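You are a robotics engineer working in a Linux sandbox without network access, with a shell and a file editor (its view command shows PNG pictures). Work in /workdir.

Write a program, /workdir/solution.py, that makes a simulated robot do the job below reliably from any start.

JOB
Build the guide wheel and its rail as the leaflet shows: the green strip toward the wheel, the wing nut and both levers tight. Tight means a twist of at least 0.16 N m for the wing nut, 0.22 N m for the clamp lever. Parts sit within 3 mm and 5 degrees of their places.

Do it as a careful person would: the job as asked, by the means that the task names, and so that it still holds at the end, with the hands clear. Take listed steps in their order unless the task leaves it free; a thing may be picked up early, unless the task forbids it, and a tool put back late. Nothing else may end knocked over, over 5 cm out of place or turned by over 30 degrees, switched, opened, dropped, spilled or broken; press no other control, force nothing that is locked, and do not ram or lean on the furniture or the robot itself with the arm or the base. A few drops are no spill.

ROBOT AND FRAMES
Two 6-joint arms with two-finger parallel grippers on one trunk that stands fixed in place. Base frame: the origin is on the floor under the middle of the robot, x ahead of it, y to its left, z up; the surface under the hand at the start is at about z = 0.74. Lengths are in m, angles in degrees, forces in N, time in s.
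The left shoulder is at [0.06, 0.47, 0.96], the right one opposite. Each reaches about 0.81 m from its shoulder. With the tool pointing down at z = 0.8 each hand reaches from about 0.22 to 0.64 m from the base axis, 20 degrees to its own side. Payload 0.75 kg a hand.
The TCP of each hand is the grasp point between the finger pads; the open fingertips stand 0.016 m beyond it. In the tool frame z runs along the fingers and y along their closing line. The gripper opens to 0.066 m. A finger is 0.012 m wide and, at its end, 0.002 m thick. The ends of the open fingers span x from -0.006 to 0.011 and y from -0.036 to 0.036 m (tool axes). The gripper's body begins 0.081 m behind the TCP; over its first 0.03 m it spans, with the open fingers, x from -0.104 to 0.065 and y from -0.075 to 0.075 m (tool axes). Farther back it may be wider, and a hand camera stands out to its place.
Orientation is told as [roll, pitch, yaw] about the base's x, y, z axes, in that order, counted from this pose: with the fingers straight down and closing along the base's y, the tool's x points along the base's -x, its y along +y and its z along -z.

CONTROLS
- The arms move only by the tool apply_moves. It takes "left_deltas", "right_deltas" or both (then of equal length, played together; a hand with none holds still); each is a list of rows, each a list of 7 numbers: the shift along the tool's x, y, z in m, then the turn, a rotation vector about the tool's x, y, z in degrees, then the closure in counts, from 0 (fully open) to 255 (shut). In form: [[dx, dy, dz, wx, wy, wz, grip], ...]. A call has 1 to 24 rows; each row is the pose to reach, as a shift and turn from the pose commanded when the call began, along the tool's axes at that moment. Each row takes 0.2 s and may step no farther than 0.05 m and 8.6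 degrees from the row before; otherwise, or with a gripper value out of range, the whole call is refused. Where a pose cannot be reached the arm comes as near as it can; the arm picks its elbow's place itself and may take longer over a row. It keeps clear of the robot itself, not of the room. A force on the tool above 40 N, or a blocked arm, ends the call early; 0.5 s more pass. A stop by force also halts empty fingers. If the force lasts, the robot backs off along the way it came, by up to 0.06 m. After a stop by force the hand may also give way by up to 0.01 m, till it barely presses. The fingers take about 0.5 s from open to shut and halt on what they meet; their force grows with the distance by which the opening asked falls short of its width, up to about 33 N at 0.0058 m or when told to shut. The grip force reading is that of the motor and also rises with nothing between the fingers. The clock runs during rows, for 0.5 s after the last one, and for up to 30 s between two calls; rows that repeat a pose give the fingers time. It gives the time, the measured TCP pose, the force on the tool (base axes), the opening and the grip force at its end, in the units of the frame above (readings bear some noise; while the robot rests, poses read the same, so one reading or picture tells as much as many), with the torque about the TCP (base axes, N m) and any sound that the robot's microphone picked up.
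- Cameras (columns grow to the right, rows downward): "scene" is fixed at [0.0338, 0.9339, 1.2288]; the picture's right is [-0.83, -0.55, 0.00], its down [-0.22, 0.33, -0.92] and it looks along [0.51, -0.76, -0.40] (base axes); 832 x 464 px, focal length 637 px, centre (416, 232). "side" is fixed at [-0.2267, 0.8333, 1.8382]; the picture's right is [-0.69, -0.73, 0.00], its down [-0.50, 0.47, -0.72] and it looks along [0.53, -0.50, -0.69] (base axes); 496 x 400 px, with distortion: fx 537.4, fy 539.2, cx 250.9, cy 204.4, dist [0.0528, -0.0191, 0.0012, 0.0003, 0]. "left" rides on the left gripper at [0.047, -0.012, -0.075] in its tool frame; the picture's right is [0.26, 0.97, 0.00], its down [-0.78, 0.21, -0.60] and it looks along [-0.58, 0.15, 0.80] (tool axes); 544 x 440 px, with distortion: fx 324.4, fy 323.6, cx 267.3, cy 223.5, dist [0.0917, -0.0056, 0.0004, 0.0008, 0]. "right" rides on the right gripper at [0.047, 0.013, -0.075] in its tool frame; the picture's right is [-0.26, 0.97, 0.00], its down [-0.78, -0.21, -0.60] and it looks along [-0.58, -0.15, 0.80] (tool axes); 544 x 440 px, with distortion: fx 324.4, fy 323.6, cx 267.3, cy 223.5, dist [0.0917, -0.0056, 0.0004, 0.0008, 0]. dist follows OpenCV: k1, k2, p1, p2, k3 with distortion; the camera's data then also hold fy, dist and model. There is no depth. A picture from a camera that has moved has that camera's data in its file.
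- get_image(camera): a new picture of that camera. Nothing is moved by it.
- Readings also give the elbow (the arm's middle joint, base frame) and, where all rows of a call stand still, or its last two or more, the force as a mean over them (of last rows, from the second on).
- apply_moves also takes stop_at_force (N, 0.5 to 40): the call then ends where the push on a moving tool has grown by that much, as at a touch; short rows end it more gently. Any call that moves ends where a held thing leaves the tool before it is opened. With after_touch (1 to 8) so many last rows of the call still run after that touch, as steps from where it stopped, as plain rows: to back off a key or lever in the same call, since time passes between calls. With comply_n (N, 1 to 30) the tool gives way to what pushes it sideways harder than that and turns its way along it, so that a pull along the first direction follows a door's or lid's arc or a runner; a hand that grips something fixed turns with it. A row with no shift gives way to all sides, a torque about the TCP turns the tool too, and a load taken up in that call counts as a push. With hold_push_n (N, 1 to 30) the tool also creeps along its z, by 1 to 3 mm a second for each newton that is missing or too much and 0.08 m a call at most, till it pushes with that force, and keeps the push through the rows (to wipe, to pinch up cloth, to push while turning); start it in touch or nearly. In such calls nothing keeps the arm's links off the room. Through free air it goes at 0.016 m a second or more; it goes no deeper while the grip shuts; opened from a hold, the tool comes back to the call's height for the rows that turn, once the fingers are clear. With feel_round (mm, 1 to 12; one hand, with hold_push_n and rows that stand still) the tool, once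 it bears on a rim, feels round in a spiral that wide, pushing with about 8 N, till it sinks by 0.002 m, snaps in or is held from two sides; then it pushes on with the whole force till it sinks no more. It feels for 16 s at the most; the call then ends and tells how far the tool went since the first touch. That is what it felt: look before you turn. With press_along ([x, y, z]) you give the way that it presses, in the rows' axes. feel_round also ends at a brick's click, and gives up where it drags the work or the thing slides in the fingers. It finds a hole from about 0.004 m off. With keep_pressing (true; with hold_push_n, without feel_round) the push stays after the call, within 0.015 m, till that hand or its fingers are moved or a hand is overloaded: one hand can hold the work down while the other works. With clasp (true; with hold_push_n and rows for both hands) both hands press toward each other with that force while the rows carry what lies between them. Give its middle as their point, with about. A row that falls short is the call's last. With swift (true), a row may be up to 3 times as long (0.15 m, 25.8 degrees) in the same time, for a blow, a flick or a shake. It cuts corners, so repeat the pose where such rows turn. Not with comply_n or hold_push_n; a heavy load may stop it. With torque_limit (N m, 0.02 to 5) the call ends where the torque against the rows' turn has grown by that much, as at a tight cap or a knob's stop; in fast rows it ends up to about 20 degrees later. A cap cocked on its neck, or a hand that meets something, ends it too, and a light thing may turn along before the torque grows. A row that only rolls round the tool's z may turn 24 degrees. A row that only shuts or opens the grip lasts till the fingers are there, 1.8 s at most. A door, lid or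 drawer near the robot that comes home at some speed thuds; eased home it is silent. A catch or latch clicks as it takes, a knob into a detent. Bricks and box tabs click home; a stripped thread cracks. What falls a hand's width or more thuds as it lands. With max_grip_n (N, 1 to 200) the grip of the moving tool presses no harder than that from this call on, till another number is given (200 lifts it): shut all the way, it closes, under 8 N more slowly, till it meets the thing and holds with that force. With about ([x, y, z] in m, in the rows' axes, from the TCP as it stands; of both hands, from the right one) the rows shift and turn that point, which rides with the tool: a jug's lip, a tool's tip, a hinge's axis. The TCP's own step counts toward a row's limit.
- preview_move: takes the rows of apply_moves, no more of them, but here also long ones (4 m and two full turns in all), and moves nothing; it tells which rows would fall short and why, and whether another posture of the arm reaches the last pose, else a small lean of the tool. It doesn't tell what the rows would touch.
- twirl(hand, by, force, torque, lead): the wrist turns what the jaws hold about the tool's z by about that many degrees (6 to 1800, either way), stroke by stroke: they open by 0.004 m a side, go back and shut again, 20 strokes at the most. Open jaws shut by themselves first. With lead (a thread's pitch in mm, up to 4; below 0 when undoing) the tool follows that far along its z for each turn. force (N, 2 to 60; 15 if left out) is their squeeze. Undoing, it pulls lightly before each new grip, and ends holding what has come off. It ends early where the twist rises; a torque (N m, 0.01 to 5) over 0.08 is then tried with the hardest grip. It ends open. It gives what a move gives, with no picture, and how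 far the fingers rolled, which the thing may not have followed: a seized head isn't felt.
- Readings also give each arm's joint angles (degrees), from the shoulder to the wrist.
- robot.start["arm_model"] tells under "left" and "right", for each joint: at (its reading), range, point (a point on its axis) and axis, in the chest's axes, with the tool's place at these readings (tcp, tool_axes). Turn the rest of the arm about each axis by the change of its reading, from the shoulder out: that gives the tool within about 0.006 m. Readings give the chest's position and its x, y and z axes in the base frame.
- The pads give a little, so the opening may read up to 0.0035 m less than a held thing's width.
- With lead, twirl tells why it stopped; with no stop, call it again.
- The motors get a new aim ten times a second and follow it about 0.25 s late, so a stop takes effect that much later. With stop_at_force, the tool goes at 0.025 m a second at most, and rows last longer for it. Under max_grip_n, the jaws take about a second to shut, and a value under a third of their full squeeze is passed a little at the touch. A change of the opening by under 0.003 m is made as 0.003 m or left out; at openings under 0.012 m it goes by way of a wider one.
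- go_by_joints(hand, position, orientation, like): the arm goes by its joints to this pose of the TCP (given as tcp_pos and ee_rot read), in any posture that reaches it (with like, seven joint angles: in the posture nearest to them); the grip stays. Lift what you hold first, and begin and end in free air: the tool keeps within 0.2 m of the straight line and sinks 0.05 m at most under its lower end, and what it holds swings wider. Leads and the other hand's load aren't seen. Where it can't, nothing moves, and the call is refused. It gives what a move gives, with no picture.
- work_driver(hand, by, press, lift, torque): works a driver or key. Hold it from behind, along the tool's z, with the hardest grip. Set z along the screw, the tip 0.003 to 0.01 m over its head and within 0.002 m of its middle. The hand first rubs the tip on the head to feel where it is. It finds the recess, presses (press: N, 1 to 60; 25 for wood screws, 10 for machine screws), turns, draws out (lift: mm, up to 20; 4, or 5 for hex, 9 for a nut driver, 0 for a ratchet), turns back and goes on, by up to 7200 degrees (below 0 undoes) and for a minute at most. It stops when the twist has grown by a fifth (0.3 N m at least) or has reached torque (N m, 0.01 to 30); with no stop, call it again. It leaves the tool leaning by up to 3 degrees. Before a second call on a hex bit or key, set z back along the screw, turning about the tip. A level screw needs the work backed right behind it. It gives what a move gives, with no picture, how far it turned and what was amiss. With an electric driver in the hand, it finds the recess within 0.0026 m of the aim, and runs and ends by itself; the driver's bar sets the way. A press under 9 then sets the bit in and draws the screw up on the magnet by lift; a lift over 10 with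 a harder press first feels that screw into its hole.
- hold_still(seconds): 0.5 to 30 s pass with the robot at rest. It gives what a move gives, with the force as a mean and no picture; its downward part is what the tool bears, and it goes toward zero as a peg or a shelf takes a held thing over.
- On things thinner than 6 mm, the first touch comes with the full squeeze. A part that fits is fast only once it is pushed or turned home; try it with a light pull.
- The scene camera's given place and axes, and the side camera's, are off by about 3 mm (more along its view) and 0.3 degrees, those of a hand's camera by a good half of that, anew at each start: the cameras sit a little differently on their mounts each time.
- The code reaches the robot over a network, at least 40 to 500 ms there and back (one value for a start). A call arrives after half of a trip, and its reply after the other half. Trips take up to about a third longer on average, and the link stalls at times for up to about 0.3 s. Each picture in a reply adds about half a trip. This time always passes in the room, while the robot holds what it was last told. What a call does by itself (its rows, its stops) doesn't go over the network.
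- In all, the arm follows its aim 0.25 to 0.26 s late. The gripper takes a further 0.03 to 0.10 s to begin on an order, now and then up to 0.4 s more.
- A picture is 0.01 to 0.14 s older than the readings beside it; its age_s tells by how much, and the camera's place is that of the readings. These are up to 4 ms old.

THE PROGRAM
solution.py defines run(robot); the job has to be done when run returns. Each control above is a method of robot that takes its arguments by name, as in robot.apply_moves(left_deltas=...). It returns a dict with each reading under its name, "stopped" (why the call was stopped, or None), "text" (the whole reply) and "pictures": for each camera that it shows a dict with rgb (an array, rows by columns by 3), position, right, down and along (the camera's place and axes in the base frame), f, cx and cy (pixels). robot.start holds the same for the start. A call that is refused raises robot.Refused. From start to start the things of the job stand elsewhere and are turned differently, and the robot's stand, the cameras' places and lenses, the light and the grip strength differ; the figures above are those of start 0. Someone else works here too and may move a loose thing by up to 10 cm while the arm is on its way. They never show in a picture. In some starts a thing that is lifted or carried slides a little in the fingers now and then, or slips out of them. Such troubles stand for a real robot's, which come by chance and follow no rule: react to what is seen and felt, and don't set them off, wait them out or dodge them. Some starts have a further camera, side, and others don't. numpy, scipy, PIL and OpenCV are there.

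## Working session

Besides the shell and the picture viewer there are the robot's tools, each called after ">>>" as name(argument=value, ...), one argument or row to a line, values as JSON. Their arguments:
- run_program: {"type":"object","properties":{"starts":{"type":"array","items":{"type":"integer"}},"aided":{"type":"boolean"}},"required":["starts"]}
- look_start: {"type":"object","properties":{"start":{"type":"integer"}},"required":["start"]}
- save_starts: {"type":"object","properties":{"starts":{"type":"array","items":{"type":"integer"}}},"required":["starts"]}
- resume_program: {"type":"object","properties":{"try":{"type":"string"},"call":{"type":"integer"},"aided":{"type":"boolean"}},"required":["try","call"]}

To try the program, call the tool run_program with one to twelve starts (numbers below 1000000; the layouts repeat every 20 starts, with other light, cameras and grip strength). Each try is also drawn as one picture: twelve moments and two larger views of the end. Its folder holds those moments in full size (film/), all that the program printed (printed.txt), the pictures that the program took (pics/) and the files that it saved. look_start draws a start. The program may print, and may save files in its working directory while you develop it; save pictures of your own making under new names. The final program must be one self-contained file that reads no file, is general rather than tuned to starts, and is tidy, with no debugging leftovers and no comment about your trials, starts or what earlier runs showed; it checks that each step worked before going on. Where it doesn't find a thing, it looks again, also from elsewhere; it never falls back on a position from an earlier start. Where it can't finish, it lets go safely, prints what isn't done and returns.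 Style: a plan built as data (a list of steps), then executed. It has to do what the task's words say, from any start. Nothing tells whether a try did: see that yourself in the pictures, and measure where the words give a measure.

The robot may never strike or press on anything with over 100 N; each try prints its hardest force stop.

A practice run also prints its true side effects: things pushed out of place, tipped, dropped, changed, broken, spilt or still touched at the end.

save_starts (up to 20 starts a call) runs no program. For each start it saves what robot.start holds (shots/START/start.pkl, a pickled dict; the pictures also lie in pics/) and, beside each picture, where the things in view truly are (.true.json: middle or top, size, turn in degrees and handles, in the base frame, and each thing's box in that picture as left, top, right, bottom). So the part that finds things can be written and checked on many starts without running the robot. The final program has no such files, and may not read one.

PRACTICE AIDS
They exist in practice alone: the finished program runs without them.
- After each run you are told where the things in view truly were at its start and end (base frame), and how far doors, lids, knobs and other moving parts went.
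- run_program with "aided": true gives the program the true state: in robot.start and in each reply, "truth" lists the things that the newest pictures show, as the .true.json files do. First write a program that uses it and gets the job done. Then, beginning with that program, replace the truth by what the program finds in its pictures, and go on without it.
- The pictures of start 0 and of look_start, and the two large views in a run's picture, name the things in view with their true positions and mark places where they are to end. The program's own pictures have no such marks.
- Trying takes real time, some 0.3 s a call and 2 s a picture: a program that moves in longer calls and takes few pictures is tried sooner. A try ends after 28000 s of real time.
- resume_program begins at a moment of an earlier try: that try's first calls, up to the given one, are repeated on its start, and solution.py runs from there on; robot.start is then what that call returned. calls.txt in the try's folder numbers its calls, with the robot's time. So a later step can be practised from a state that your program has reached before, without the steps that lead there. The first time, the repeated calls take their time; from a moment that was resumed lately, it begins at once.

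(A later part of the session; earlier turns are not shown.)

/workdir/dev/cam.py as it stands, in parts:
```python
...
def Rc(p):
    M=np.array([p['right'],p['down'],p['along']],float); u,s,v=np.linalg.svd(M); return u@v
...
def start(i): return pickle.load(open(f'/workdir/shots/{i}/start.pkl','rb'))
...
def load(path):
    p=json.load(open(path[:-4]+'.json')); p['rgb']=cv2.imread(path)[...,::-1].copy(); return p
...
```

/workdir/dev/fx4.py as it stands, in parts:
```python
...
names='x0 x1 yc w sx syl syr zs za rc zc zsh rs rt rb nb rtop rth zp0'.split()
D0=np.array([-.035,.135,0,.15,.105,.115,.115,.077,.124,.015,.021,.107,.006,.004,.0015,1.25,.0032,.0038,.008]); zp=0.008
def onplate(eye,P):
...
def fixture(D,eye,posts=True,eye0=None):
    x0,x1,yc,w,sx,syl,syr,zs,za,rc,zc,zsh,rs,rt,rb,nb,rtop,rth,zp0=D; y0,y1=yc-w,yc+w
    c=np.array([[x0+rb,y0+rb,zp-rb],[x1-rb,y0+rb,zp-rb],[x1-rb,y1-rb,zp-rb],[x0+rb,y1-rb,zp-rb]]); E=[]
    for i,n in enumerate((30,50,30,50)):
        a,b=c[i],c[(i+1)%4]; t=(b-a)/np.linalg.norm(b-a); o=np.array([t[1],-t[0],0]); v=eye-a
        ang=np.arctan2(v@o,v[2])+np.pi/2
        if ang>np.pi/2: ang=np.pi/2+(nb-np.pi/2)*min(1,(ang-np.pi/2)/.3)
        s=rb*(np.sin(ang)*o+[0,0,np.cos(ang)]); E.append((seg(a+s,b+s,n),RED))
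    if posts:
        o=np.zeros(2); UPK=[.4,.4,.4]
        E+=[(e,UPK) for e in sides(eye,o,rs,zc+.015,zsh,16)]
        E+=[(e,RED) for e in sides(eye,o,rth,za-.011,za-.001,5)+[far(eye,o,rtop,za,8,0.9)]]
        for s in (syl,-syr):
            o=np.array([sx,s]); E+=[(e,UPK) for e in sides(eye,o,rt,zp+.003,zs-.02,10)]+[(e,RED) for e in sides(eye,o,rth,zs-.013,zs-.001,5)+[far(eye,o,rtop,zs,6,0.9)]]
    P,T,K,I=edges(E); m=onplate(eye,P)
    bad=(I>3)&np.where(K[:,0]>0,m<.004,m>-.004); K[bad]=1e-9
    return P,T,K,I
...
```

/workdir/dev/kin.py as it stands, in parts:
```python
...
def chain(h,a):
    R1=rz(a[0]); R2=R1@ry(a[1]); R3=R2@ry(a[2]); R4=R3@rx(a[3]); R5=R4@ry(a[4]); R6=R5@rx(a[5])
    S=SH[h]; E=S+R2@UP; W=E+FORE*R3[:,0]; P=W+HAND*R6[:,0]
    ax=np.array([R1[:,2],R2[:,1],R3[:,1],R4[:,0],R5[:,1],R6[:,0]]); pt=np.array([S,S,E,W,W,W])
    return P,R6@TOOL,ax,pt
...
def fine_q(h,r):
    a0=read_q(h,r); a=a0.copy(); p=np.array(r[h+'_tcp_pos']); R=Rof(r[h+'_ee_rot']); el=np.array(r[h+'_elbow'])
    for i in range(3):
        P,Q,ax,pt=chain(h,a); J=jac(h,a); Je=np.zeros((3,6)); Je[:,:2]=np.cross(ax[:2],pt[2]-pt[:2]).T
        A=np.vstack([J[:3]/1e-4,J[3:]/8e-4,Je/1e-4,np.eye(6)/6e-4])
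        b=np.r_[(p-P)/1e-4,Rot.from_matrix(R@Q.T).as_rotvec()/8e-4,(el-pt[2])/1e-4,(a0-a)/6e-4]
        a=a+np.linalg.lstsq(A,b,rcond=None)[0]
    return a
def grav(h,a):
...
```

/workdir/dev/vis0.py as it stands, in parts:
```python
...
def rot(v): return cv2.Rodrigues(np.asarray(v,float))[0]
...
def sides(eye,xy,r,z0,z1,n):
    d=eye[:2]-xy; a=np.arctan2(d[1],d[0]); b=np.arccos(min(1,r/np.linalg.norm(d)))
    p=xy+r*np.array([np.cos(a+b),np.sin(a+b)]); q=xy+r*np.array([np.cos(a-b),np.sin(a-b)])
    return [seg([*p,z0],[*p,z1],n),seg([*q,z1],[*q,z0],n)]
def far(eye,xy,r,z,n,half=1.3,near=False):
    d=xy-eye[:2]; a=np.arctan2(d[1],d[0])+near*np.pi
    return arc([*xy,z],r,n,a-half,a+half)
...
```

View /workdir/out/a.png

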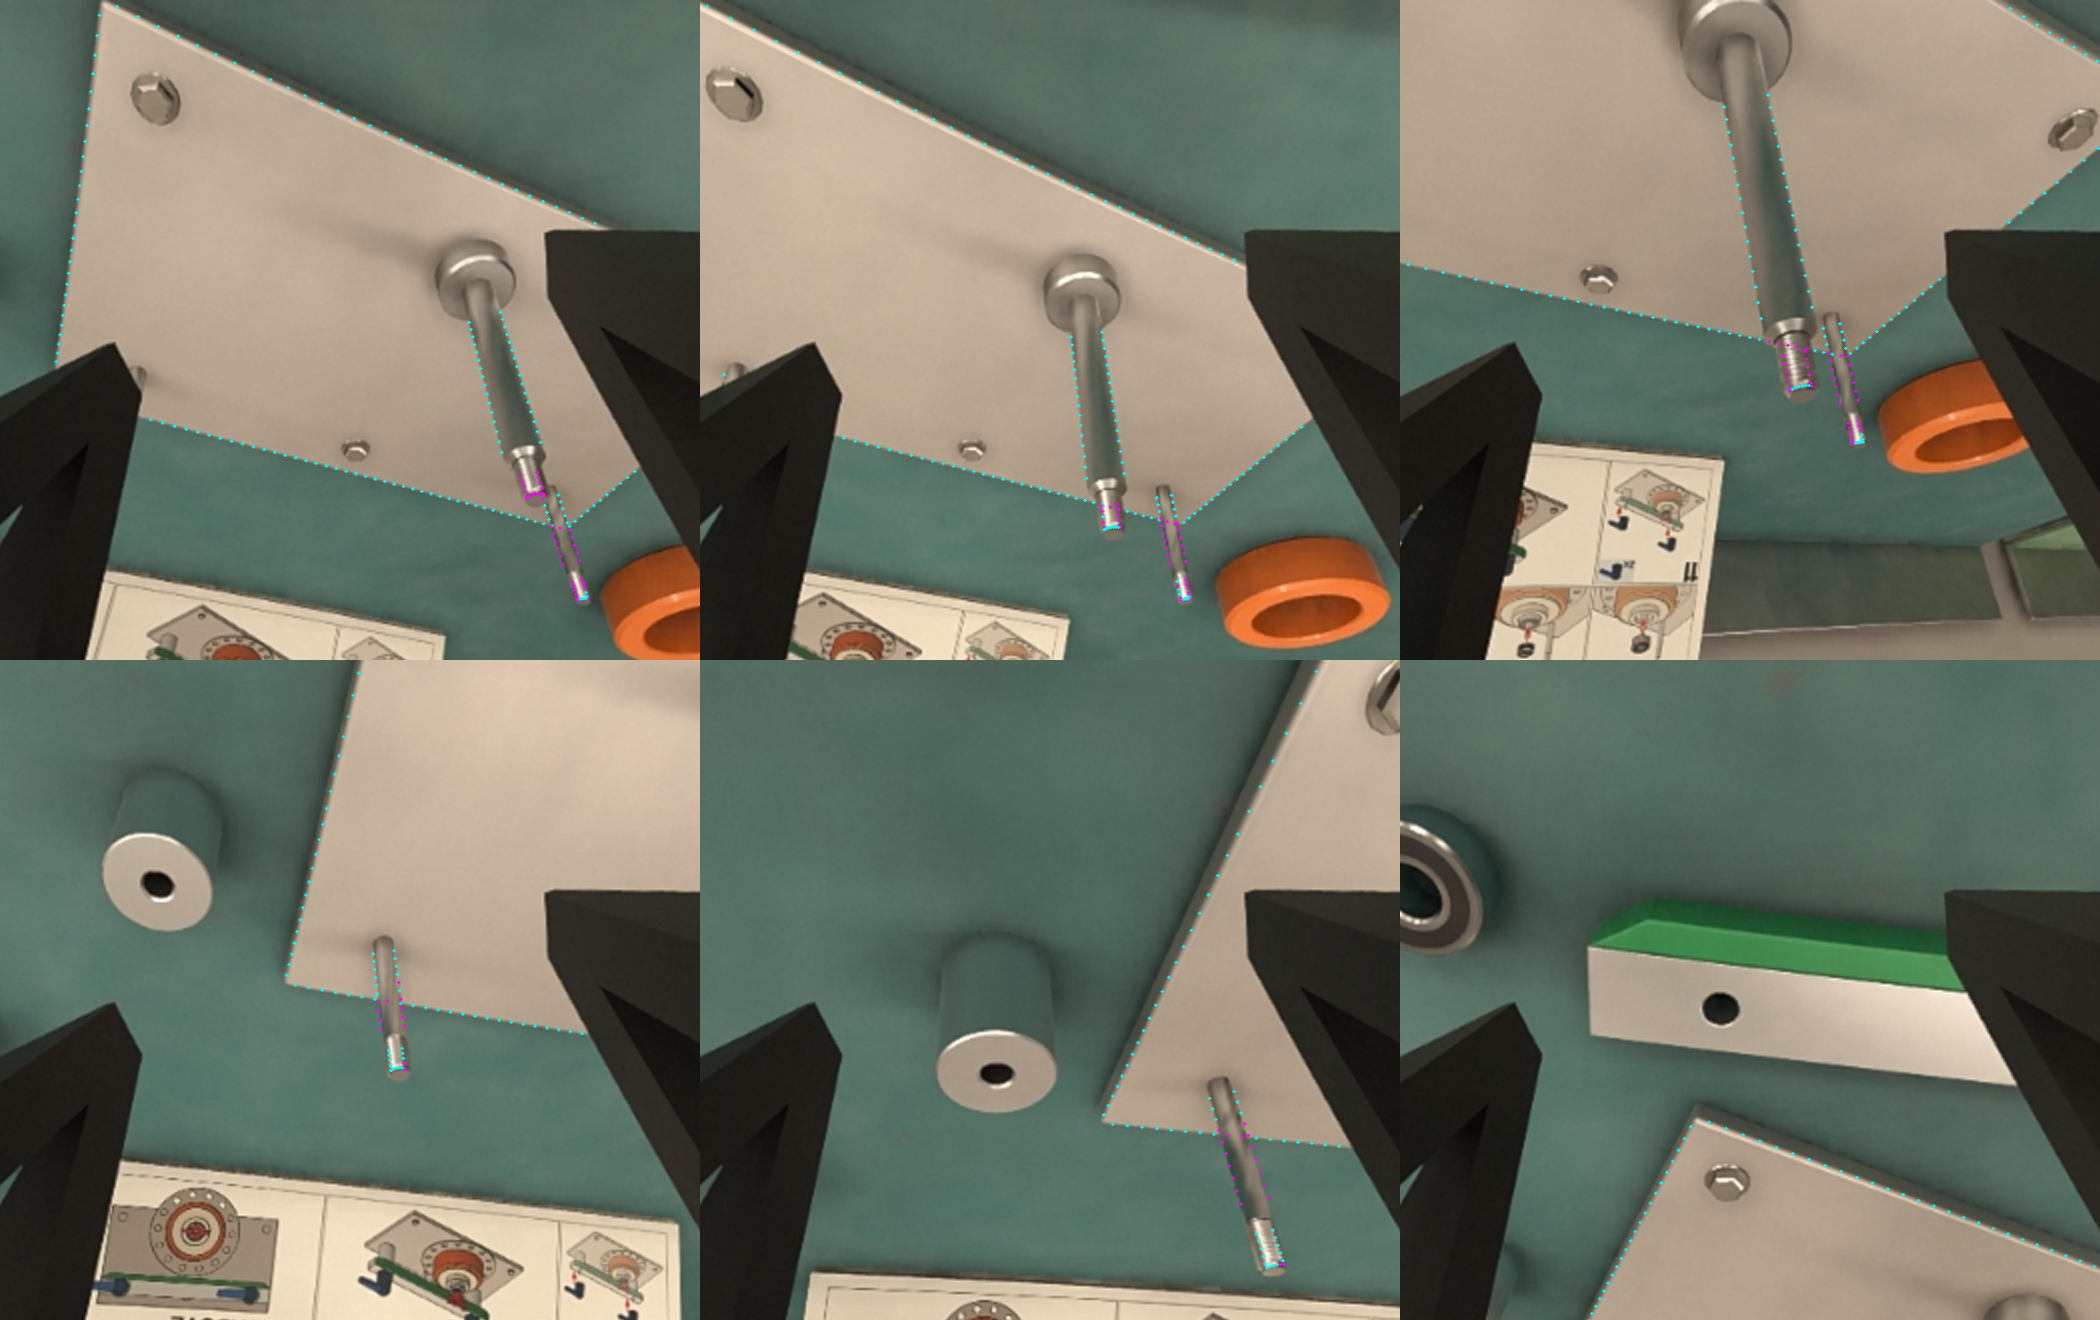

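```bash
cd /workdir/dev; python3 - <<'E'
import re
s=open('fx4.py').read()
s=s.replace("D0=np.array([-.035,.135,0,.15,.105,.115,.115,.077,.124,.015,.021,.107,.006,.004,.0015,1.25,.0032,.0038,.008])","D0=np.array([-.0346,.1344,0,.14945,.105,.115,.115,.079,.126,.015,.021,.107,.00585,.0042,.0015,1.5,.0032,.0038,.008])")
s=s.replace("        E+=[(e,RED) for e in sides(eye,o,rth,za-.011,za-.001,5)+[far(eye,o,rtop,za,8,0.9)]]\n","").replace("+[(e,RED) for e in sides(eye,o,rth,zs-.013,zs-.001,5)+[far(eye,o,rtop,zs,6,0.9)]]","")
open('fx5.py','w').write(s)
E
export OMP_NUM_THREADS=1 OPENBLAS_NUM_THREADS=1; (python3 fx5.py 8 14 > /tmp/o1 &  python3 fx5.py 0 > /tmp/o2; wait); cat /tmp/o1 /tmp/o2
cat > em2.py <<'E'
from vis0 import *
from scipy.optimize import least_squares
import cam
ax=pickle.load(open('axles.pkl','rb')); ax[0]=np.array([.538,.02])
def tau(h,q,r):
    P,R,a,pt=chain(h,q); return (a*(np.cross(pt[3]-pt,r[h+'_force'])+np.array(r[h+'_torque']))).sum(1)
def data(s):
    log=pickle.load(open(f'/workdir/runs/008_start{s}/log.pkl','rb')); P=pickle.load(open(f'poses{s}.pkl','rb')); out=[]; k=0; st=cam.start(s); M={}
    for h in SH:
        p,Q=fk(h,fine_q(h,st)); c=st['pictures'][h]; M[h]=Q.T@Rc(c).T,Q.T@(c['position']-p)
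    for i,l in enumerate(log):
        if l[0]=='get_image':
            r=log[i-1][2]; name,h,R0_,t0,R,t,C,sc=P[k]; k+=1
            q0=fine_q(h,r); Q=R0_@M[h][0].T; q=ik(h,t0-Q@M[h][1],Q,q0)
            out.append(dict(h=h,q=q,q0=q0,tau=tau(h,q,r),c=l[3][h],mR=M[h][0],mt=M[h][1],R=R,t=t,C=C,s=s,g=grav(h,q)))
    return out,M
if __name__=='__main__':
  D=[]
  for k,s in enumerate((0,8,14)):
    d,M=data(s); print({h:(np.round(Rot.from_matrix(m[0]).as_rotvec(),4).tolist(),m[1]*1e3) for h,m in M.items()})
    for m in d: m['k']=k; m['a']=2*k+(m['h']=='right')
    D+=d
  print('creep',np.degrees(np.std([m['q']-m['q0'] for m in D],0)))
  for mode in (0,1,2,3):
    def res(x,raw=False):
        o=[]; G=x[:19]; A=x[19:19+72].reshape(6,12); B=x[91:].reshape(3,4)
        for m in D:
            g=m['g']; a=A[m['a']]; dq=a[:6].copy(); b=B[m['k']]
            if mode>0: dq[1]+=G[0]*g[1,0]+G[1]*g[1,2]+G[2]*g[1,3]; dq[2]+=G[3]*g[2,2]+G[4]*g[2,3]; dq[3]+=G[5]*g[3,3]; dq[4]+=G[6]*g[4,3]
            if mode>1: dq+=G[7:13]*m['tau']*.1
            if mode>2: dq+=G[13:19]*.1*np.tanh((m['c']-m['q'])/.002)
            p,Q=fk(m['h'],m['q']+dq); R=rz(-b[3])@Q@rot(a[6:9])@m['mR']; t=rz(-b[3])@(p+Q@(m['mt']+a[9:])-np.r_[ax[m['s']],.74]-b[:3])
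            r=np.r_[Rot.from_matrix(m['R']@R.T).as_rotvec(),m['t']-t]
            if raw: o.append(np.r_[np.degrees(r[:3]),r[3:]*1e3,1e3*(r[3:]+np.cross(r[:3],Q[:,2]*.075-Q[:,0]*.047))]); continue
            o.append(np.linalg.solve(np.linalg.cholesky(m['C']*2+np.diag([.001]*3+[.0003]*3)**2),r))
        if raw: return np.array(o)
        return np.r_[np.ravel(o),G/.1,(A/np.array([.05]*6+[.003]*3+[.002]*3)).ravel(),(B/[.01,.01,.003,.01]).ravel()]
    x=least_squares(res,np.zeros(103),loss='soft_l1',x_scale=.01,max_nfev=12); J=x.jac; sd=np.sqrt(np.diag(np.linalg.inv(J.T@J))); print(mode,'cost',x.cost); x=x.x
    print(' G',np.degrees(x[:19]),'\n sd',np.degrees(sd[:19])); print(' mad',1.48*np.median(abs(res(x,True)),0))
  A=x[19:91].reshape(6,12); print(np.c_[np.degrees(A[:,:9]),A[:,9:]*1e3]); print(x[91:].reshape(3,4)*[1e3,1e3,1e3,57.3])
E
python3 em2.py
```

```text
8 {'x0': -34.61, 'x1': 134.04, 'yc': -0.24, 'w': 149.45, 'sx': 105.21, 'syl': 115.06, 'syr': 115.18, 'zs': 79.0, 'za': 126.0, 'rc': 15.0, 'zc': 21.0, 'zsh': 107.0, 'rs': 5.8, 'rt': 3.94, 'rb': 1.5, 'nb': 1741.37, 'rtop': 3.2, 'rth': 3.8, 'zp0': 8.0}
14 {'x0': -34.51, 'x1': 134.16, 'yc': -0.1, 'w': 149.45, 'sx': 105.2, 'syl': 115.26, 'syr': 115.18, 'zs': 79.0, 'za': 126.0, 'rc': 15.0, 'zc': 21.0, 'zsh': 107.0, 'rs': 5.84, 'rt': 4.16, 'rb': 1.5, 'nb': 1637.65, 'rtop': 3.2, 'rth': 3.8, 'zp0': 8.0}
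0 {'x0': -34.46, 'x1': 134.32, 'yc': -0.21, 'w': 149.45, 'sx': 105.19, 'syl': 115.04, 'syr': 115.26, 'zs': 79.0, 'za': 126.0, 'rc': 15.0, 'zc': 21.0, 'zsh': 107.0, 'rs': 5.85, 'rt': 4.13, 'rb': 1.5, 'nb': 1737.57, 'rtop': 3.2, 'rth': 3.8, 'zp0': 8.0}
{'left': ([-0.5453, -0.4189, 1.265], array([ 46.93, -12.03, -75.16])), 'right': ([-0.4497, -0.5825, 1.7615], array([ 47.23,  13.25, -75.67]))}
{'left': ([-0.5434, -0.4192, 1.2639], array([ 47.6 , -12.08, -75.32])), 'right': ([-0.4473, -0.5836, 1.7599], array([ 47.96,  12.62, -75.55]))}
{'left': ([-0.5453, -0.42, 1.2636], array([ 46.8 , -12.19, -75.02])), 'right': ([-0.4496, -0.583, 1.7596], array([ 47.18,  13.26, -75.49]))}
creep [0.06 0.13 0.21 0.08 0.11 0.09]
0 cost 260.8973012689437
 G [0. 0. 0. 0. 0. 0. 0. 0. 0. 0. 0. 0. 0. 0. 0. 0. 0. 0. 0.] 
 sd [5.73 5.73 5.73 5.73 5.73 5.73 5.73 5.73 5.73 5.73 5.73 5.73 5.73 5.73 5.73 5.73 5.73 5.73 5.73]
 mad [0.1  0.12 0.05 0.56 0.63 0.91 0.49 0.59 0.83]
1 cost 233.02718880389887
 G [-0.13  0.23  0.17 -0.29  0.1   0.31  0.05  0.   -0.    0.    0.   -0.    0.   -0.    0.   -0.   -0.    0.   -0.  ] 
 sd [0.13 1.2  0.56 1.2  0.84 0.29 0.57 5.73 5.73 5.73 5.73 5.73 5.73 5.73 5.73 5.73 5.73 5.73 5.73]
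 mad [0.08 0.14 0.05 0.59 0.64 0.95 0.49 0.57 0.75]
2 cost 230.57239049916066
 G [-0.13  0.23  0.17 -0.3   0.09  0.3   0.04 -0.08  0.01 -0.01  0.05  0.08 -0.   -0.    0.   -0.    0.    0.   -0.  ] 
 sd [0.13 1.19 0.57 1.2  0.85 0.3  0.58 0.2  0.03 0.05 1.   0.3  2.13 5.73 5.73 5.73 5.73 5.73 5.73]
 mad [0.08 0.14 0.05 0.58 0.63 0.93 0.47 0.58 0.75]
3 cost 347.9930544537958
 G [-0.16  0.23  0.2  -0.29  0.11  0.24  0.02 -0.17  0.03  0.01  0.06  0.14 -0.   -0.03 -0.05 -0.14 -0.02  0.12 -0.06] 
 sd [0.14 1.22 0.58 1.26 0.87 0.33 0.61 0.22 0.03 0.07 1.12 0.38 2.28 0.09 0.48 0.14 0.14 0.14 0.17]
 mad [0.12 0.16 0.05 0.77 0.75 0.99 0.62 0.68 0.97]
[[ 1.15  0.21 -0.75 -0.5   4.    1.48 -0.09  0.08  1.26  2.27 -0.48  1.33]
 [ 2.33  0.2  -0.33 -3.51 -1.67  3.09 -0.24 -0.14  2.86 -2.98  3.25 -0.05]
 [-1.21  0.22 -0.03  3.6  -0.91  1.78 -0.08 -0.06  1.55 -1.94  2.45  1.86]
 [ 0.2   0.18 -0.17 -0.24 -0.7   1.42 -0.12 -0.04  1.18 -2.33  1.54  1.53]
 [-0.63  0.03  0.27  1.55 -1.58  0.16 -0.14 -0.02  0.05 -1.22  0.07 -0.65]
 [-0.74  0.15  0.14  1.42 -0.62  0.49  0.01 -0.01  0.27 -1.08  1.54  1.65]]
[[-10.09  28.27   3.85   1.23]
 [  0.37   0.84   1.29  -0.19]
 [  6.36  -0.1    0.54  -0.09]]
```

```bash
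cd /workdir/dev; cat > em3.py <<'E'
from em2 import *
for s in (8,):
    log=pickle.load(open(f'/workdir/runs/008_start{s}/log.pkl','rb'))
    for i,l in enumerate(log):
        if l[0]=='get_image':
            h=l[1]['camera']; r=log[i-1][2]; r0=log[i-2][2]; c=l[2]['pictures'][h]
            p=np.array(r[h+'_tcp_pos']); Q=Rof(r[h+'_ee_rot']); q=fine_q(h,r); P2,Q2=fk(h,q)
            print(h[0],r['clock'],Q.T@(c['position']-p)*1e3,np.degrees(Rot.from_matrix(Q.T@Rc(c).T).as_rotvec()),'fk',(P2-p)*1e3,'dq',np.degrees(q-fine_q(h,r0)),'c-q',np.degrees(l[3][h]-q))
E
python3 em3.py
```

```text
r 6.6 [ 46.64  13.04 -76.13] [-25.65 -33.28 100.82] fk [-0.08  0.08 -0.05] dq [ 0.02  0.08 -0.05 -0.25 -0.67  0.18] c-q [ 0.02 -0.38 -0.54 -0.01 -0.09 -0.01]
r 11.9 [ 47.43  11.85 -75.69] [-25.72 -33.43 100.82] fk [-0.03 -0.19  0.11] dq [-0.01  0.02  0.08 -0.02 -0.02 -0.02] c-q [ 0.03 -0.52  0.13 -0.16 -0.19  0.05]
r 15.2 [ 47.55  13.36 -75.93] [-25.58 -33.33 100.77] fk [-0.06 -0.07  0.04] dq [ 0.   -0.22  0.18  0.01 -0.04 -0.29] c-q [-0.02 -1.16 -0.07  0.11 -0.4  -0.05]
r 18.5 [ 47.59  13.01 -75.84] [-25.71 -33.33 100.75] fk [-0.05 -0.1   0.11] dq [-0.13  0.02 -0.06 -0.   -0.28 -0.01] c-q [-0.11 -0.16 -0.72 -0.2  -0.2   0.24]
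r 21.7 [ 47.74  11.48 -75.91] [-25.8  -33.42 100.75] fk [ 0.03  0.   -0.05] dq [-0.02 -0.   -0.13  0.11 -0.    0.  ] c-q [-0.02 -0.36 -0.67 -0.43 -0.34  0.67]
r 26.0 [ 47.73  13.24 -75.81] [-25.57 -33.32 100.75] fk [ 0.04  0.05 -0.05] dq [ 0.   -0.02  0.07  0.    0.02 -0.  ] c-q [ 0.2  -0.81 -0.19  0.04  0.25  0.1 ]
r 28.7 [ 46.92  12.87 -75.88] [-25.7  -33.24 100.81] fk [ 0.17  0.1  -0.07] dq [-0.07 -0.05  0.2  -0.07 -0.17 -0.08] c-q [-0.16 -0.65 -0.16 -0.2  -0.21 -0.22]
r 32.6 [ 48.14  12.66 -75.47] [-25.63 -33.46 100.73] fk [-0.01  0.08 -0.08] dq [ 0.01  0.01 -0.07 -0.03  0.    0.01] c-q [-0.09 -0.77 -0.72 -0.01 -0.17  0.19]
r 35.4 [ 48.05  12.45 -75.66] [-25.63 -33.44 100.76] fk [ 0.01 -0.05  0.02] dq [-0.15 -0.    0.07  0.21 -0.02 -0.19] c-q [-0.11 -0.78 -0.23  0.27  0.01 -0.1 ]
r 39.3 [ 47.42  13.38 -75.35] [-25.59 -33.33 100.81] fk [ 0.08  0.13 -0.15] dq [-0.01 -0.02 -0.    0.03  0.14 -0.06] c-q [ 0.04 -1.75  0.06  0.12 -0.13 -0.1 ]
r 41.9 [ 46.53  13.26 -75.41] [-25.71 -33.3  100.84] fk [-0.14 -0.02  0.17] dq [-0.    0.1  -0.39 -0.03  0.29 -0.1 ] c-q [ 0.   -0.2  -1.13 -0.33  0.23  0.1 ]
r 45.0 [ 46.92  12.85 -75.8 ] [-25.71 -33.31 100.8 ] fk [ 0.12 -0.06 -0.07] dq [ 0.02 -0.01 -0.1   0.02  0.08  0.01] c-q [ 0.   -1.95 -0.71  0.41 -0.02  0.27]
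r 48.0 [ 47.77  13.08 -75.79] [-25.57 -33.39 100.82] fk [-0.09 -0.03  0.16] dq [ 0.03 -0.11  0.08 -0.02 -0.04  0.  ] c-q [ 0.04 -1.57 -0.07  0.51 -0.23 -0.08]
r 51.9 [ 48.13  12.14 -75.47] [-25.69 -33.41 100.79] fk [-0.13 -0.09  0.12] dq [-0.01  0.01  0.01 -0.01  0.09 -0.1 ] c-q [ 0.   -1.87  0.24  0.13 -0.23 -0.25]
r 54.8 [ 47.58  13.14 -75.79] [-25.62 -33.29 100.81] fk [ 0.05 -0.09  0.05] dq [ 0.01 -0.06  0.24 -0.    0.01  0.  ] c-q [ 0.14 -1.59  0.07 -0.26 -0.15  0.  ]
r 58.7 [ 46.38  12.93 -75.67] [-25.67 -33.29 100.82] fk [-0.02  0.17  0.07] dq [ 0.02 -0.36  0.02 -0.07 -0.27  0.03] c-q [ 0.1  -1.77 -0.47  0.07 -0.13  0.29]
r 63.8 [ 47.44  11.67 -76.15] [-25.69 -33.41 100.76] fk [-0.11 -0.03  0.07] dq [ 0.   -0.01 -0.01 -0.    0.01 -0.  ] c-q [ 0.07 -1.71 -0.34 -0.14 -0.05  0.05]
r 67.8 [ 48.13  12.79 -75.45] [-25.64 -33.5  100.78] fk [-0.06 -0.12  0.13] dq [ 0.01 -0.    0.08  0.01 -0.1   0.  ] c-q [ 0.16 -0.26 -0.27  0.03  0.07 -0.08]
r 70.7 [ 48.04  12.88 -75.65] [-25.54 -33.43 100.77] fk [ 0.03 -0.01 -0.01] dq [ 0.02 -0.04  0.07 -0.02 -0.11 -0.  ] c-q [ 0.19 -1.17  0.05 -0.82 -0.43  1.01]
r 74.5 [ 47.8   12.75 -75.35] [-25.66 -33.43 100.75] fk [ 0.02 -0.12  0.01] dq [ 0.04 -0.02  0.04  0.01 -0.    0.28] c-q [ 0.08 -1.72  0.1   0.32 -0.28 -0.03]
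r 77.4 [ 47.56  13.31 -75.6 ] [-25.59 -33.32 100.78] fk [-0.   -0.09  0.01] dq [-0.02 -0.03  0.07  0.02 -0.02 -0.01] c-q [-0.16 -1.15 -0.07 -0.01 -0.34 -0.33]
r 81.4 [ 47.32  13.57 -75.61] [-25.59 -33.3  100.86] fk [-0.08  0.04  0.06] dq [ 0.    0.   -0.01 -0.01 -0.01 -0.04] c-q [-0.01 -0.33 -0.78  0.08  0.13 -0.04]
l 86.4 [ 47.5  -11.96 -75.61] [-31.05 -23.99  72.42] fk [-0.08  0.1   0.08] dq [ 0.12  0.18 -0.19 -0.29 -0.01  0.02] c-q [ 0.13 -0.46 -0.74 -0.15 -0.27 -0.08]
l 91.2 [ 47.39 -12.73 -75.91] [-31.21 -24.03  72.44] fk [-0.14 -0.06  0.15] dq [ 0.    0.02  0.01 -0.62 -0.51  0.69] c-q [ 0.07 -0.37 -0.67 -0.2  -0.01 -0.16]
l 94.9 [ 47.6  -12.65 -75.58] [-31.15 -24.06  72.43] fk [ 0.03 -0.05 -0.08] dq [-0.09 -0.02  0.07  0.11 -0.01 -0.18] c-q [-0.29 -1.22 -0.09  0.49 -0.2  -0.59]
l 98.7 [ 46.98 -12.03 -75.44] [-31.07 -23.95  72.37] fk [ 0.01 -0.04 -0.03] dq [-0.02  0.    0.02  0.    0.04  0.03] c-q [-0.01 -1.03 -0.29 -0.29  0.32  0.35]
l 101.8 [ 47.45 -12.28 -75.52] [-31.11 -24.08  72.38] fk [ 0.1  -0.03 -0.02] dq [-0.    0.01  0.03  0.03 -0.01 -0.  ] c-q [-0.13 -0.42  0.01  0.32 -0.38 -0.08]
l 105.2 [ 47.19 -12.17 -75.82] [-31.03 -23.98  72.43] fk [-0.03  0.15  0.06] dq [-0.02 -0.03 -0.02 -0.3  -0.01  0.3 ] c-q [ 0.03 -1.54 -0.78  0.   -0.22  0.04]
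l 108.1 [ 46.47 -11.61 -75.74] [-31.09 -23.89  72.42] fk [-0.03  0.23  0.05] dq [-0.    0.02 -0.08  0.    0.08 -0.01] c-q [ 0.06 -0.47 -0.74 -0.53 -0.06  0.08]
l 113.2 [ 47.35 -13.08 -75.67] [-31.2  -24.03  72.35] fk [0.11 0.   0.03] dq [-0.02  0.03 -0.07  0.18  0.01 -0.02] c-q [-0.19 -0.54 -0.66  0.34 -0.13 -0.25]
l 116.1 [ 47.5  -12.87 -75.66] [-31.2  -24.03  72.4 ] fk [-0.12  0.06  0.11] dq [ 0.11 -0.18  0.38 -0.06 -0.32  0.  ] c-q [ 0.06 -1.89  0.03  0.28 -0.36 -0.66]
l 119.1 [ 46.97 -13.08 -75.59] [-31.2  -24.01  72.39] fk [-0.02  0.05 -0.01] dq [-0.03  0.04  0.01  0.18  0.17 -0.2 ] c-q [-0.06 -0.35 -0.11  0.19 -0.03 -0.05]
l 122.0 [ 47.74 -12.63 -75.67] [-31.2  -24.11  72.43] fk [-0.03  0.08  0.04] dq [ 0.    0.01 -0.01 -0.09 -0.01 -0.01] c-q [ 0.1  -0.37 -1.01 -0.29  0.24 -0.38]
l 125.5 [ 47.38 -12.63 -75.15] [-31.13 -24.04  72.42] fk [ 0.1  -0.12 -0.07] dq [ 0.   -0.03 -0.04 -0.29  0.21 -0.21] c-q [-0.01 -1.75 -0.53 -0.16  0.15 -0.13]
l 128.6 [ 47.89 -12.61 -75.78] [-31.23 -24.04  72.42] fk [-0.16  0.14  0.17] dq [-0.01 -0.12  0.16 -0.09 -0.13 -0.01] c-q [ 0.11 -1.65 -0.19 -0.31 -0.09  0.05]
l 133.3 [ 47.42 -12.17 -75.63] [-31.05 -24.    72.37] fk [ 0.14 -0.02 -0.01] dq [-0.03 -0.04 -0.1   0.   -0.04  0.01] c-q [-0.08 -1.02 -0.93  0.34 -0.34 -0.17]
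l 136.4 [ 47.67 -12.31 -75.68] [-31.14 -24.11  72.39] fk [-0.02 -0.02  0.04] dq [-0.01  0.03 -0.07 -0.07  0.02  0.  ] c-q [ 0.1  -0.22 -1.42 -0.13  0.51 -0.15]
l 140.8 [ 46.89 -11.86 -75.58] [-31.13 -23.94  72.48] fk [ 0.01 -0.11 -0.08] dq [ 0.01  0.05 -0.04  0.01  0.11 -0.09] c-q [-0.09 -0.58 -0.13  0.25 -0.1   0.01]
l 143.6 [ 47.36 -12.08 -75.29] [-31.11 -23.98  72.41] fk [-0.01  0.05  0.06] dq [ 0.09 -0.07  0.12 -0.24 -0.02  0.17] c-q [ 0.02 -1.5  -0.11 -0.01 -0.35 -0.04]
l 147.7 [ 47.54 -12.84 -75.47] [-31.2  -24.05  72.41] fk [ 0.14  0.08 -0.05] dq [ 0.   -0.01  0.05  0.03 -0.02  0.01] c-q [ 0.09 -1.07  0.14  0.16 -0.37  0.05]
l 150.9 [ 47.56 -12.22 -75.82] [-31.11 -24.07  72.38] fk [-0.14  0.28  0.23] dq [ 0.03 -0.04  0.1  -0.15 -0.01  0.01] c-q [-0.04 -1.71 -0.06 -0.11 -0.41 -0.2 ]
l 155.5 [ 47.07 -12.6  -75.42] [-31.21 -24.02  72.41] fk [ 0.14 -0.21 -0.06] dq [-0.04  0.    0.09 -0.   -0.03 -0.  ] c-q [-0.07 -0.4  -0.27 -0.21 -0.16  0.38]
l 159.8 [ 47.38 -11.89 -75.62] [-31.07 -24.02  72.4 ] fk [ 0.11 -0.01 -0.02] dq [-0.   -0.02  0.03  0.    0.02 -0.  ] c-q [-0.25 -2.   -0.13 -0.03 -0.01 -0.13]
l 164.1 [ 47.48 -13.03 -75.7 ] [-31.2  -23.98  72.42] fk [ 0.07 -0.11 -0.11] dq [-0.    0.04 -0.14 -0.03  0.13  0.01] c-q [-0.09 -0.48 -0.71 -0.34 -0.06 -0.37]
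```

```bash
cd /workdir/dev; cat > em3.py <<'E'
from em2 import *
for s in (0,8,14):
  log=pickle.load(open(f'/workdir/runs/008_start{s}/log.pkl','rb'))
  for hh in SH:
    Y=[];Qs=[];X=[];Rr=[];qs=[]
    for i,l in enumerate(log):
        if l[0]=='get_image' and l[1]['camera']==hh:
            h=hh; r=log[i-1][2]; c=l[2]['pictures'][h]
            p=np.array(r[h+'_tcp_pos']); Q=Rof(r[h+'_ee_rot']); q=fine_q(h,r); qs.append(q)
            Y.append((c['position']-p)*1e3); Qs.append(Q); X.append(jac(h,q)*(l[3][h]-q)); Rr.append(Q.T@Rc(c).T)
    Y=np.ravel(Y); A=np.vstack(Qs); I=np.tile(np.eye(3),(22,1)); B=np.vstack([x[:3] for x in X])*1e3
    for n,M in (('tool',A),('tool+world',np.c_[A,I]),('tool+creep',np.c_[A,B])):
        w=np.linalg.lstsq(M,Y,rcond=None)[0]; print(s,hh,n,w,np.std(Y-M@w).round(3))
    qs=np.array(qs); st=2*np.pi/4096; print('grid',[abs(np.exp(2j*np.pi*qs[:,j]/st).mean()).round(2) for j in range(6)])
E
python3 em3.py | sed 's/np.float64//g'
```

```text
0 left tool [ 47.22 -12.34 -75.36] 0.221
0 left tool+world [ 47.14 -12.48 -75.2    0.2    0.43   0.11] 0.136
0 left tool+creep [ 47.21 -12.37 -75.35  -0.06   0.01  -0.02  -0.     0.    -0.  ] 0.21
grid [(0.11), (0.21), (0.17), (0.28), (0.14), (0.45)]
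0 right tool [ 46.82  12.69 -75.32] 0.341
0 right tool+world [ 47.12  12.5  -75.3   -0.17   0.64   0.17] 0.162
0 right tool+creep [ 46.9   12.81 -75.14   0.22   0.     0.07   0.35  -0.02   0.  ] 0.297
grid [(0.14), (0.28), (0.1), (0.15), (0.25), (0.04)]
8 left tool [ 47.35 -12.42 -75.61] 0.316
8 left tool+world [ 47.11 -12.44 -75.64  -0.22   0.38  -0.29] 0.166
8 left tool+creep [ 47.23 -12.47 -75.94   0.04  -0.03  -0.06  -0.01  -0.09   0.  ] 0.237
grid [(0.34), (0.35), (0.15), (0.08), (0.06), (0.24)]
8 right tool [ 47.49  12.8  -75.7 ] 0.422
8 right tool+world [ 47.21  12.42 -75.46  -0.88   0.25   0.05] 0.145
8 right tool+creep [ 47.37  12.82 -75.89   0.24  -0.02  -0.06  -0.15  -0.22   0.  ] 0.4
grid [(0.09), (0.1), (0.19), (0.12), (0.24), (0.15)]
14 left tool [ 47.07 -12.38 -75.32] 0.182
14 left tool+world [ 47.13 -12.46 -75.26   0.24   0.27   0.06] 0.14
14 left tool+creep [ 47.11 -12.37 -75.3   -0.05  -0.     0.02  -0.    -0.     0.  ] 0.184
grid [(0.37), (0.26), (0.08), (0.18), (0.34), (0.09)]
14 right tool [ 46.91  12.58 -75.21] 0.368
14 right tool+world [ 47.16  12.46 -75.16  -0.2    0.65   0.26] 0.159
14 right tool+creep [ 46.99  12.59 -74.94   0.22   0.02   0.05   0.47   0.02  -0.  ] 0.316
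grid [(0.17), (0.29), (0.12), (0.31), (0.1), (0.21)]
```

```bash
cd /workdir/dev; cat > em4.py <<'E'
from em2 import *
D=[]
for k,s in enumerate((0,8,14)):
    d,M=data(s)
    for m in d: m['k']=k; m['a']=2*k+(m['h']=='right')
    D+=d
MR={h:Rot.from_matrix([m['mR'] for m in D if m['h']==h]).mean().as_matrix() for h in SH}
print({h:np.round(Rot.from_matrix(MR[h]).as_rotvec(),4).tolist() for h in MR})
MT={'left':np.array([.04715,-.01246,-.0753]),'right':np.array([.04715,.01246,-.0753])}
def sk(v): return np.array([[0,-v[2],v[1]],[v[2],0,-v[0]],[-v[1],v[0],0]])
def feats(m,mode):
    g=m['g']; F=np.zeros((6,19))
    if mode>0: F[1,0]=g[1,0];F[1,1]=g[1,2];F[1,2]=g[1,3];F[2,3]=g[2,2];F[2,4]=g[2,3];F[3,5]=g[3,3];F[4,6]=g[4,3]
    if mode==2: F[:,7:13]=np.diag(m['tau']*.1)
    if mode==3: F[:,13:]=np.diag(.1*np.tanh((m['c']-m['q0'])/.002))
    return F
for key,mode in (('q',0),('q',1),('q0',0),('q0',1),('q0',2),('q0',3)):
    n=103; x=np.zeros(n); sd=np.r_[[.1]*19,([.05]*6+[.003]*3+[.002]*3)*6,[.02,.02,.003,.01]*3]
    for it in range(8):
        H=np.diag(1/sd**2); b=-x/sd**2; cost=0; raw=[]
        for m in D:
            ia=19+12*m['a']; ib=91+4*m['k']; a=x[ia:ia+12]; B=x[ib:ib+4]; F=feats(m,mode); h=m['h']
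            P,Q,axs,pt=chain(h,m[key]+a[:6]+F@x[:19]); Rw=Q@rot(a[6:9])@MR[h]; tw=P+Q@(MT[h]+a[9:]); O=np.r_[ax[m['s']],.74]+B[:3]; Z=rz(B[3])
            r=np.r_[Rot.from_matrix(Z@m['R']@Rw.T).as_rotvec(),Z@m['t']+O-tw]
            J=np.zeros((6,n)); Jq=np.vstack([axs.T,np.cross(axs,tw-pt).T]); J[:,ia:ia+6]=Jq; J[:,:19]=Jq@F; J[:3,ia+6:ia+9]=Q; J[3:,ia+9:ia+12]=Q; J[3:,ib:ib+3]=-np.eye(3); J[:,ib+3]=-np.r_[0,0,1,np.cross([0,0,1],tw-O)]
            W=np.linalg.inv(m['C']*1+np.diag([.0005]*3+[.00015]*3)**2); c=r@W@r; w=1/(1+c/12) if it>1 else 1; cost+=12*np.log(1+c/12)
            H+=w*J.T@W@J; b+=w*J.T@W@r
            raw.append(np.r_[np.degrees(r[:3]),r[3:]*1e3,1e3*(r[3:]+np.cross(r[:3],O+[.05,0,.02]-tw))])
        x+=np.linalg.solve(H,b)
    e=np.sqrt(np.diag(np.linalg.inv(H)))
    print(key,mode,'cost',round(cost,1),'mad',1.48*np.median(np.abs(raw),0)); 
    if mode: print('  G ',np.degrees(x[:19]),'\n  sd',np.degrees(e[:19]))
    if mode==1:
        A=x[19:91].reshape(6,12); print(np.c_[np.degrees(A[:,:9]),A[:,9:]*1e3]); print(x[91:].reshape(3,4)*[1e3,1e3,1e3,57.3])
E
python3 em4.py
```

```text
{'left': [-0.5447, -0.4193, 1.2642], 'right': [-0.4488, -0.583, 1.7603]}
q 0 cost 414.3 mad [0.1  0.14 0.05 0.68 0.54 1.04 0.28 0.3  0.47]
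q 1 cost 380.4 mad [0.09 0.13 0.05 0.72 0.49 0.94 0.27 0.28 0.39]
  G  [-0.11 -1.85 -0.55  1.65  0.93  0.68  0.06  0.    0.    0.    0.    0.    0.    0.    0.    0.    0.    0.    0.  ] 
  sd [0.07 0.74 0.32 0.72 0.46 0.17 0.3  5.73 5.73 5.73 5.73 5.73 5.73 5.73 5.73 5.73 5.73 5.73 5.73]
[[ 0.95  1.01 -1.38 -0.36  3.67  2.92  0.02  0.15  0.01  1.37 -0.1   0.96]
 [ 2.17  0.95 -1.21 -3.52 -1.18  6.15 -0.3  -0.15  0.02 -0.66  0.75 -1.56]
 [-1.14  0.89 -0.62  3.57 -0.92  3.35 -0.16  0.04  0.01 -1.94  0.77  2.6 ]
 [ 0.2   0.8  -0.74 -0.22 -0.78  2.48 -0.05  0.04  0.   -1.46  0.62  2.41]
 [-0.62  0.64 -0.36  1.58 -1.51  0.18 -0.13 -0.07  0.   -1.54  0.41  0.07]
 [-0.74  0.75 -0.45  1.42 -0.64  0.74 -0.   -0.04 -0.01 -1.01  2.03  2.06]]
[[-9.67 26.77  3.89  0.93]
 [ 0.88  1.27  0.24 -0.1 ]
 [ 6.49  0.06  0.61 -0.1 ]]
q0 0 cost 412.9 mad [0.1  0.12 0.05 0.64 0.6  0.99 0.26 0.33 0.45]
q0 1 cost 380.4 mad [0.09 0.13 0.04 0.65 0.49 0.97 0.27 0.3  0.38]
  G  [-0.15 -1.95 -0.58  1.61  0.9   0.6  -0.17  0.    0.    0.    0.    0.    0.    0.    0.    0.    0.    0.    0.  ] 
  sd [0.07 0.74 0.32 0.72 0.45 0.18 0.3  5.73 5.73 5.73 5.73 5.73 5.73 5.73 5.73 5.73 5.73 5.73 5.73]
[[ 0.95  1.06 -1.37 -0.3   3.68  2.91  0.08  0.19  0.01  1.52 -0.57  0.81]
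 [ 2.2   0.92 -1.21 -3.47 -1.16  6.14 -0.19 -0.14  0.02 -0.76  0.25 -0.85]
 [-1.15  0.98 -0.67  3.55 -0.89  3.29 -0.2  -0.    0.01 -2.33  0.42  2.3 ]
 [ 0.19  0.82 -0.66 -0.23 -0.77  2.41 -0.07 -0.01  0.   -2.02  0.69  2.22]
 [-0.62  0.64 -0.35  1.61 -1.51  0.13 -0.14 -0.01  0.   -1.18 -0.1  -0.11]
 [-0.72  0.76 -0.47  1.41 -0.61  0.7   0.02 -0.01 -0.01 -1.11  1.28  2.44]]
[[-9.76 26.39  3.85  0.92]
 [ 1.39  0.94  0.48 -0.06]
 [ 6.26 -0.27  0.81 -0.06]]
q0 2 cost 373.5 mad [0.09 0.14 0.05 0.65 0.51 0.99 0.27 0.28 0.37]
  G  [-0.15 -1.93 -0.65  1.64  1.01  0.7  -0.17  0.04 -0.01 -0.04 -0.81 -0.14 -0.93  0.    0.    0.    0.    0.    0.  ] 
  sd [0.08 0.74 0.33 0.73 0.46 0.18 0.3  0.1  0.02 0.03 0.51 0.15 1.35 5.73 5.73 5.73 5.73 5.73 5.73]
q0 3 cost 372.1 mad [0.09 0.12 0.05 0.65 0.49 0.97 0.27 0.31 0.38]
  G  [-0.15 -1.93 -0.6   1.61  0.95  0.75 -0.13  0.    0.    0.    0.    0.    0.    0.   -0.07  0.05  0.15  0.06  0.15] 
  sd [0.07 0.74 0.33 0.73 0.46 0.19 0.3  5.73 5.73 5.73 5.73 5.73 5.73 0.04 0.58 0.06 0.06 0.05 0.1 ]
```

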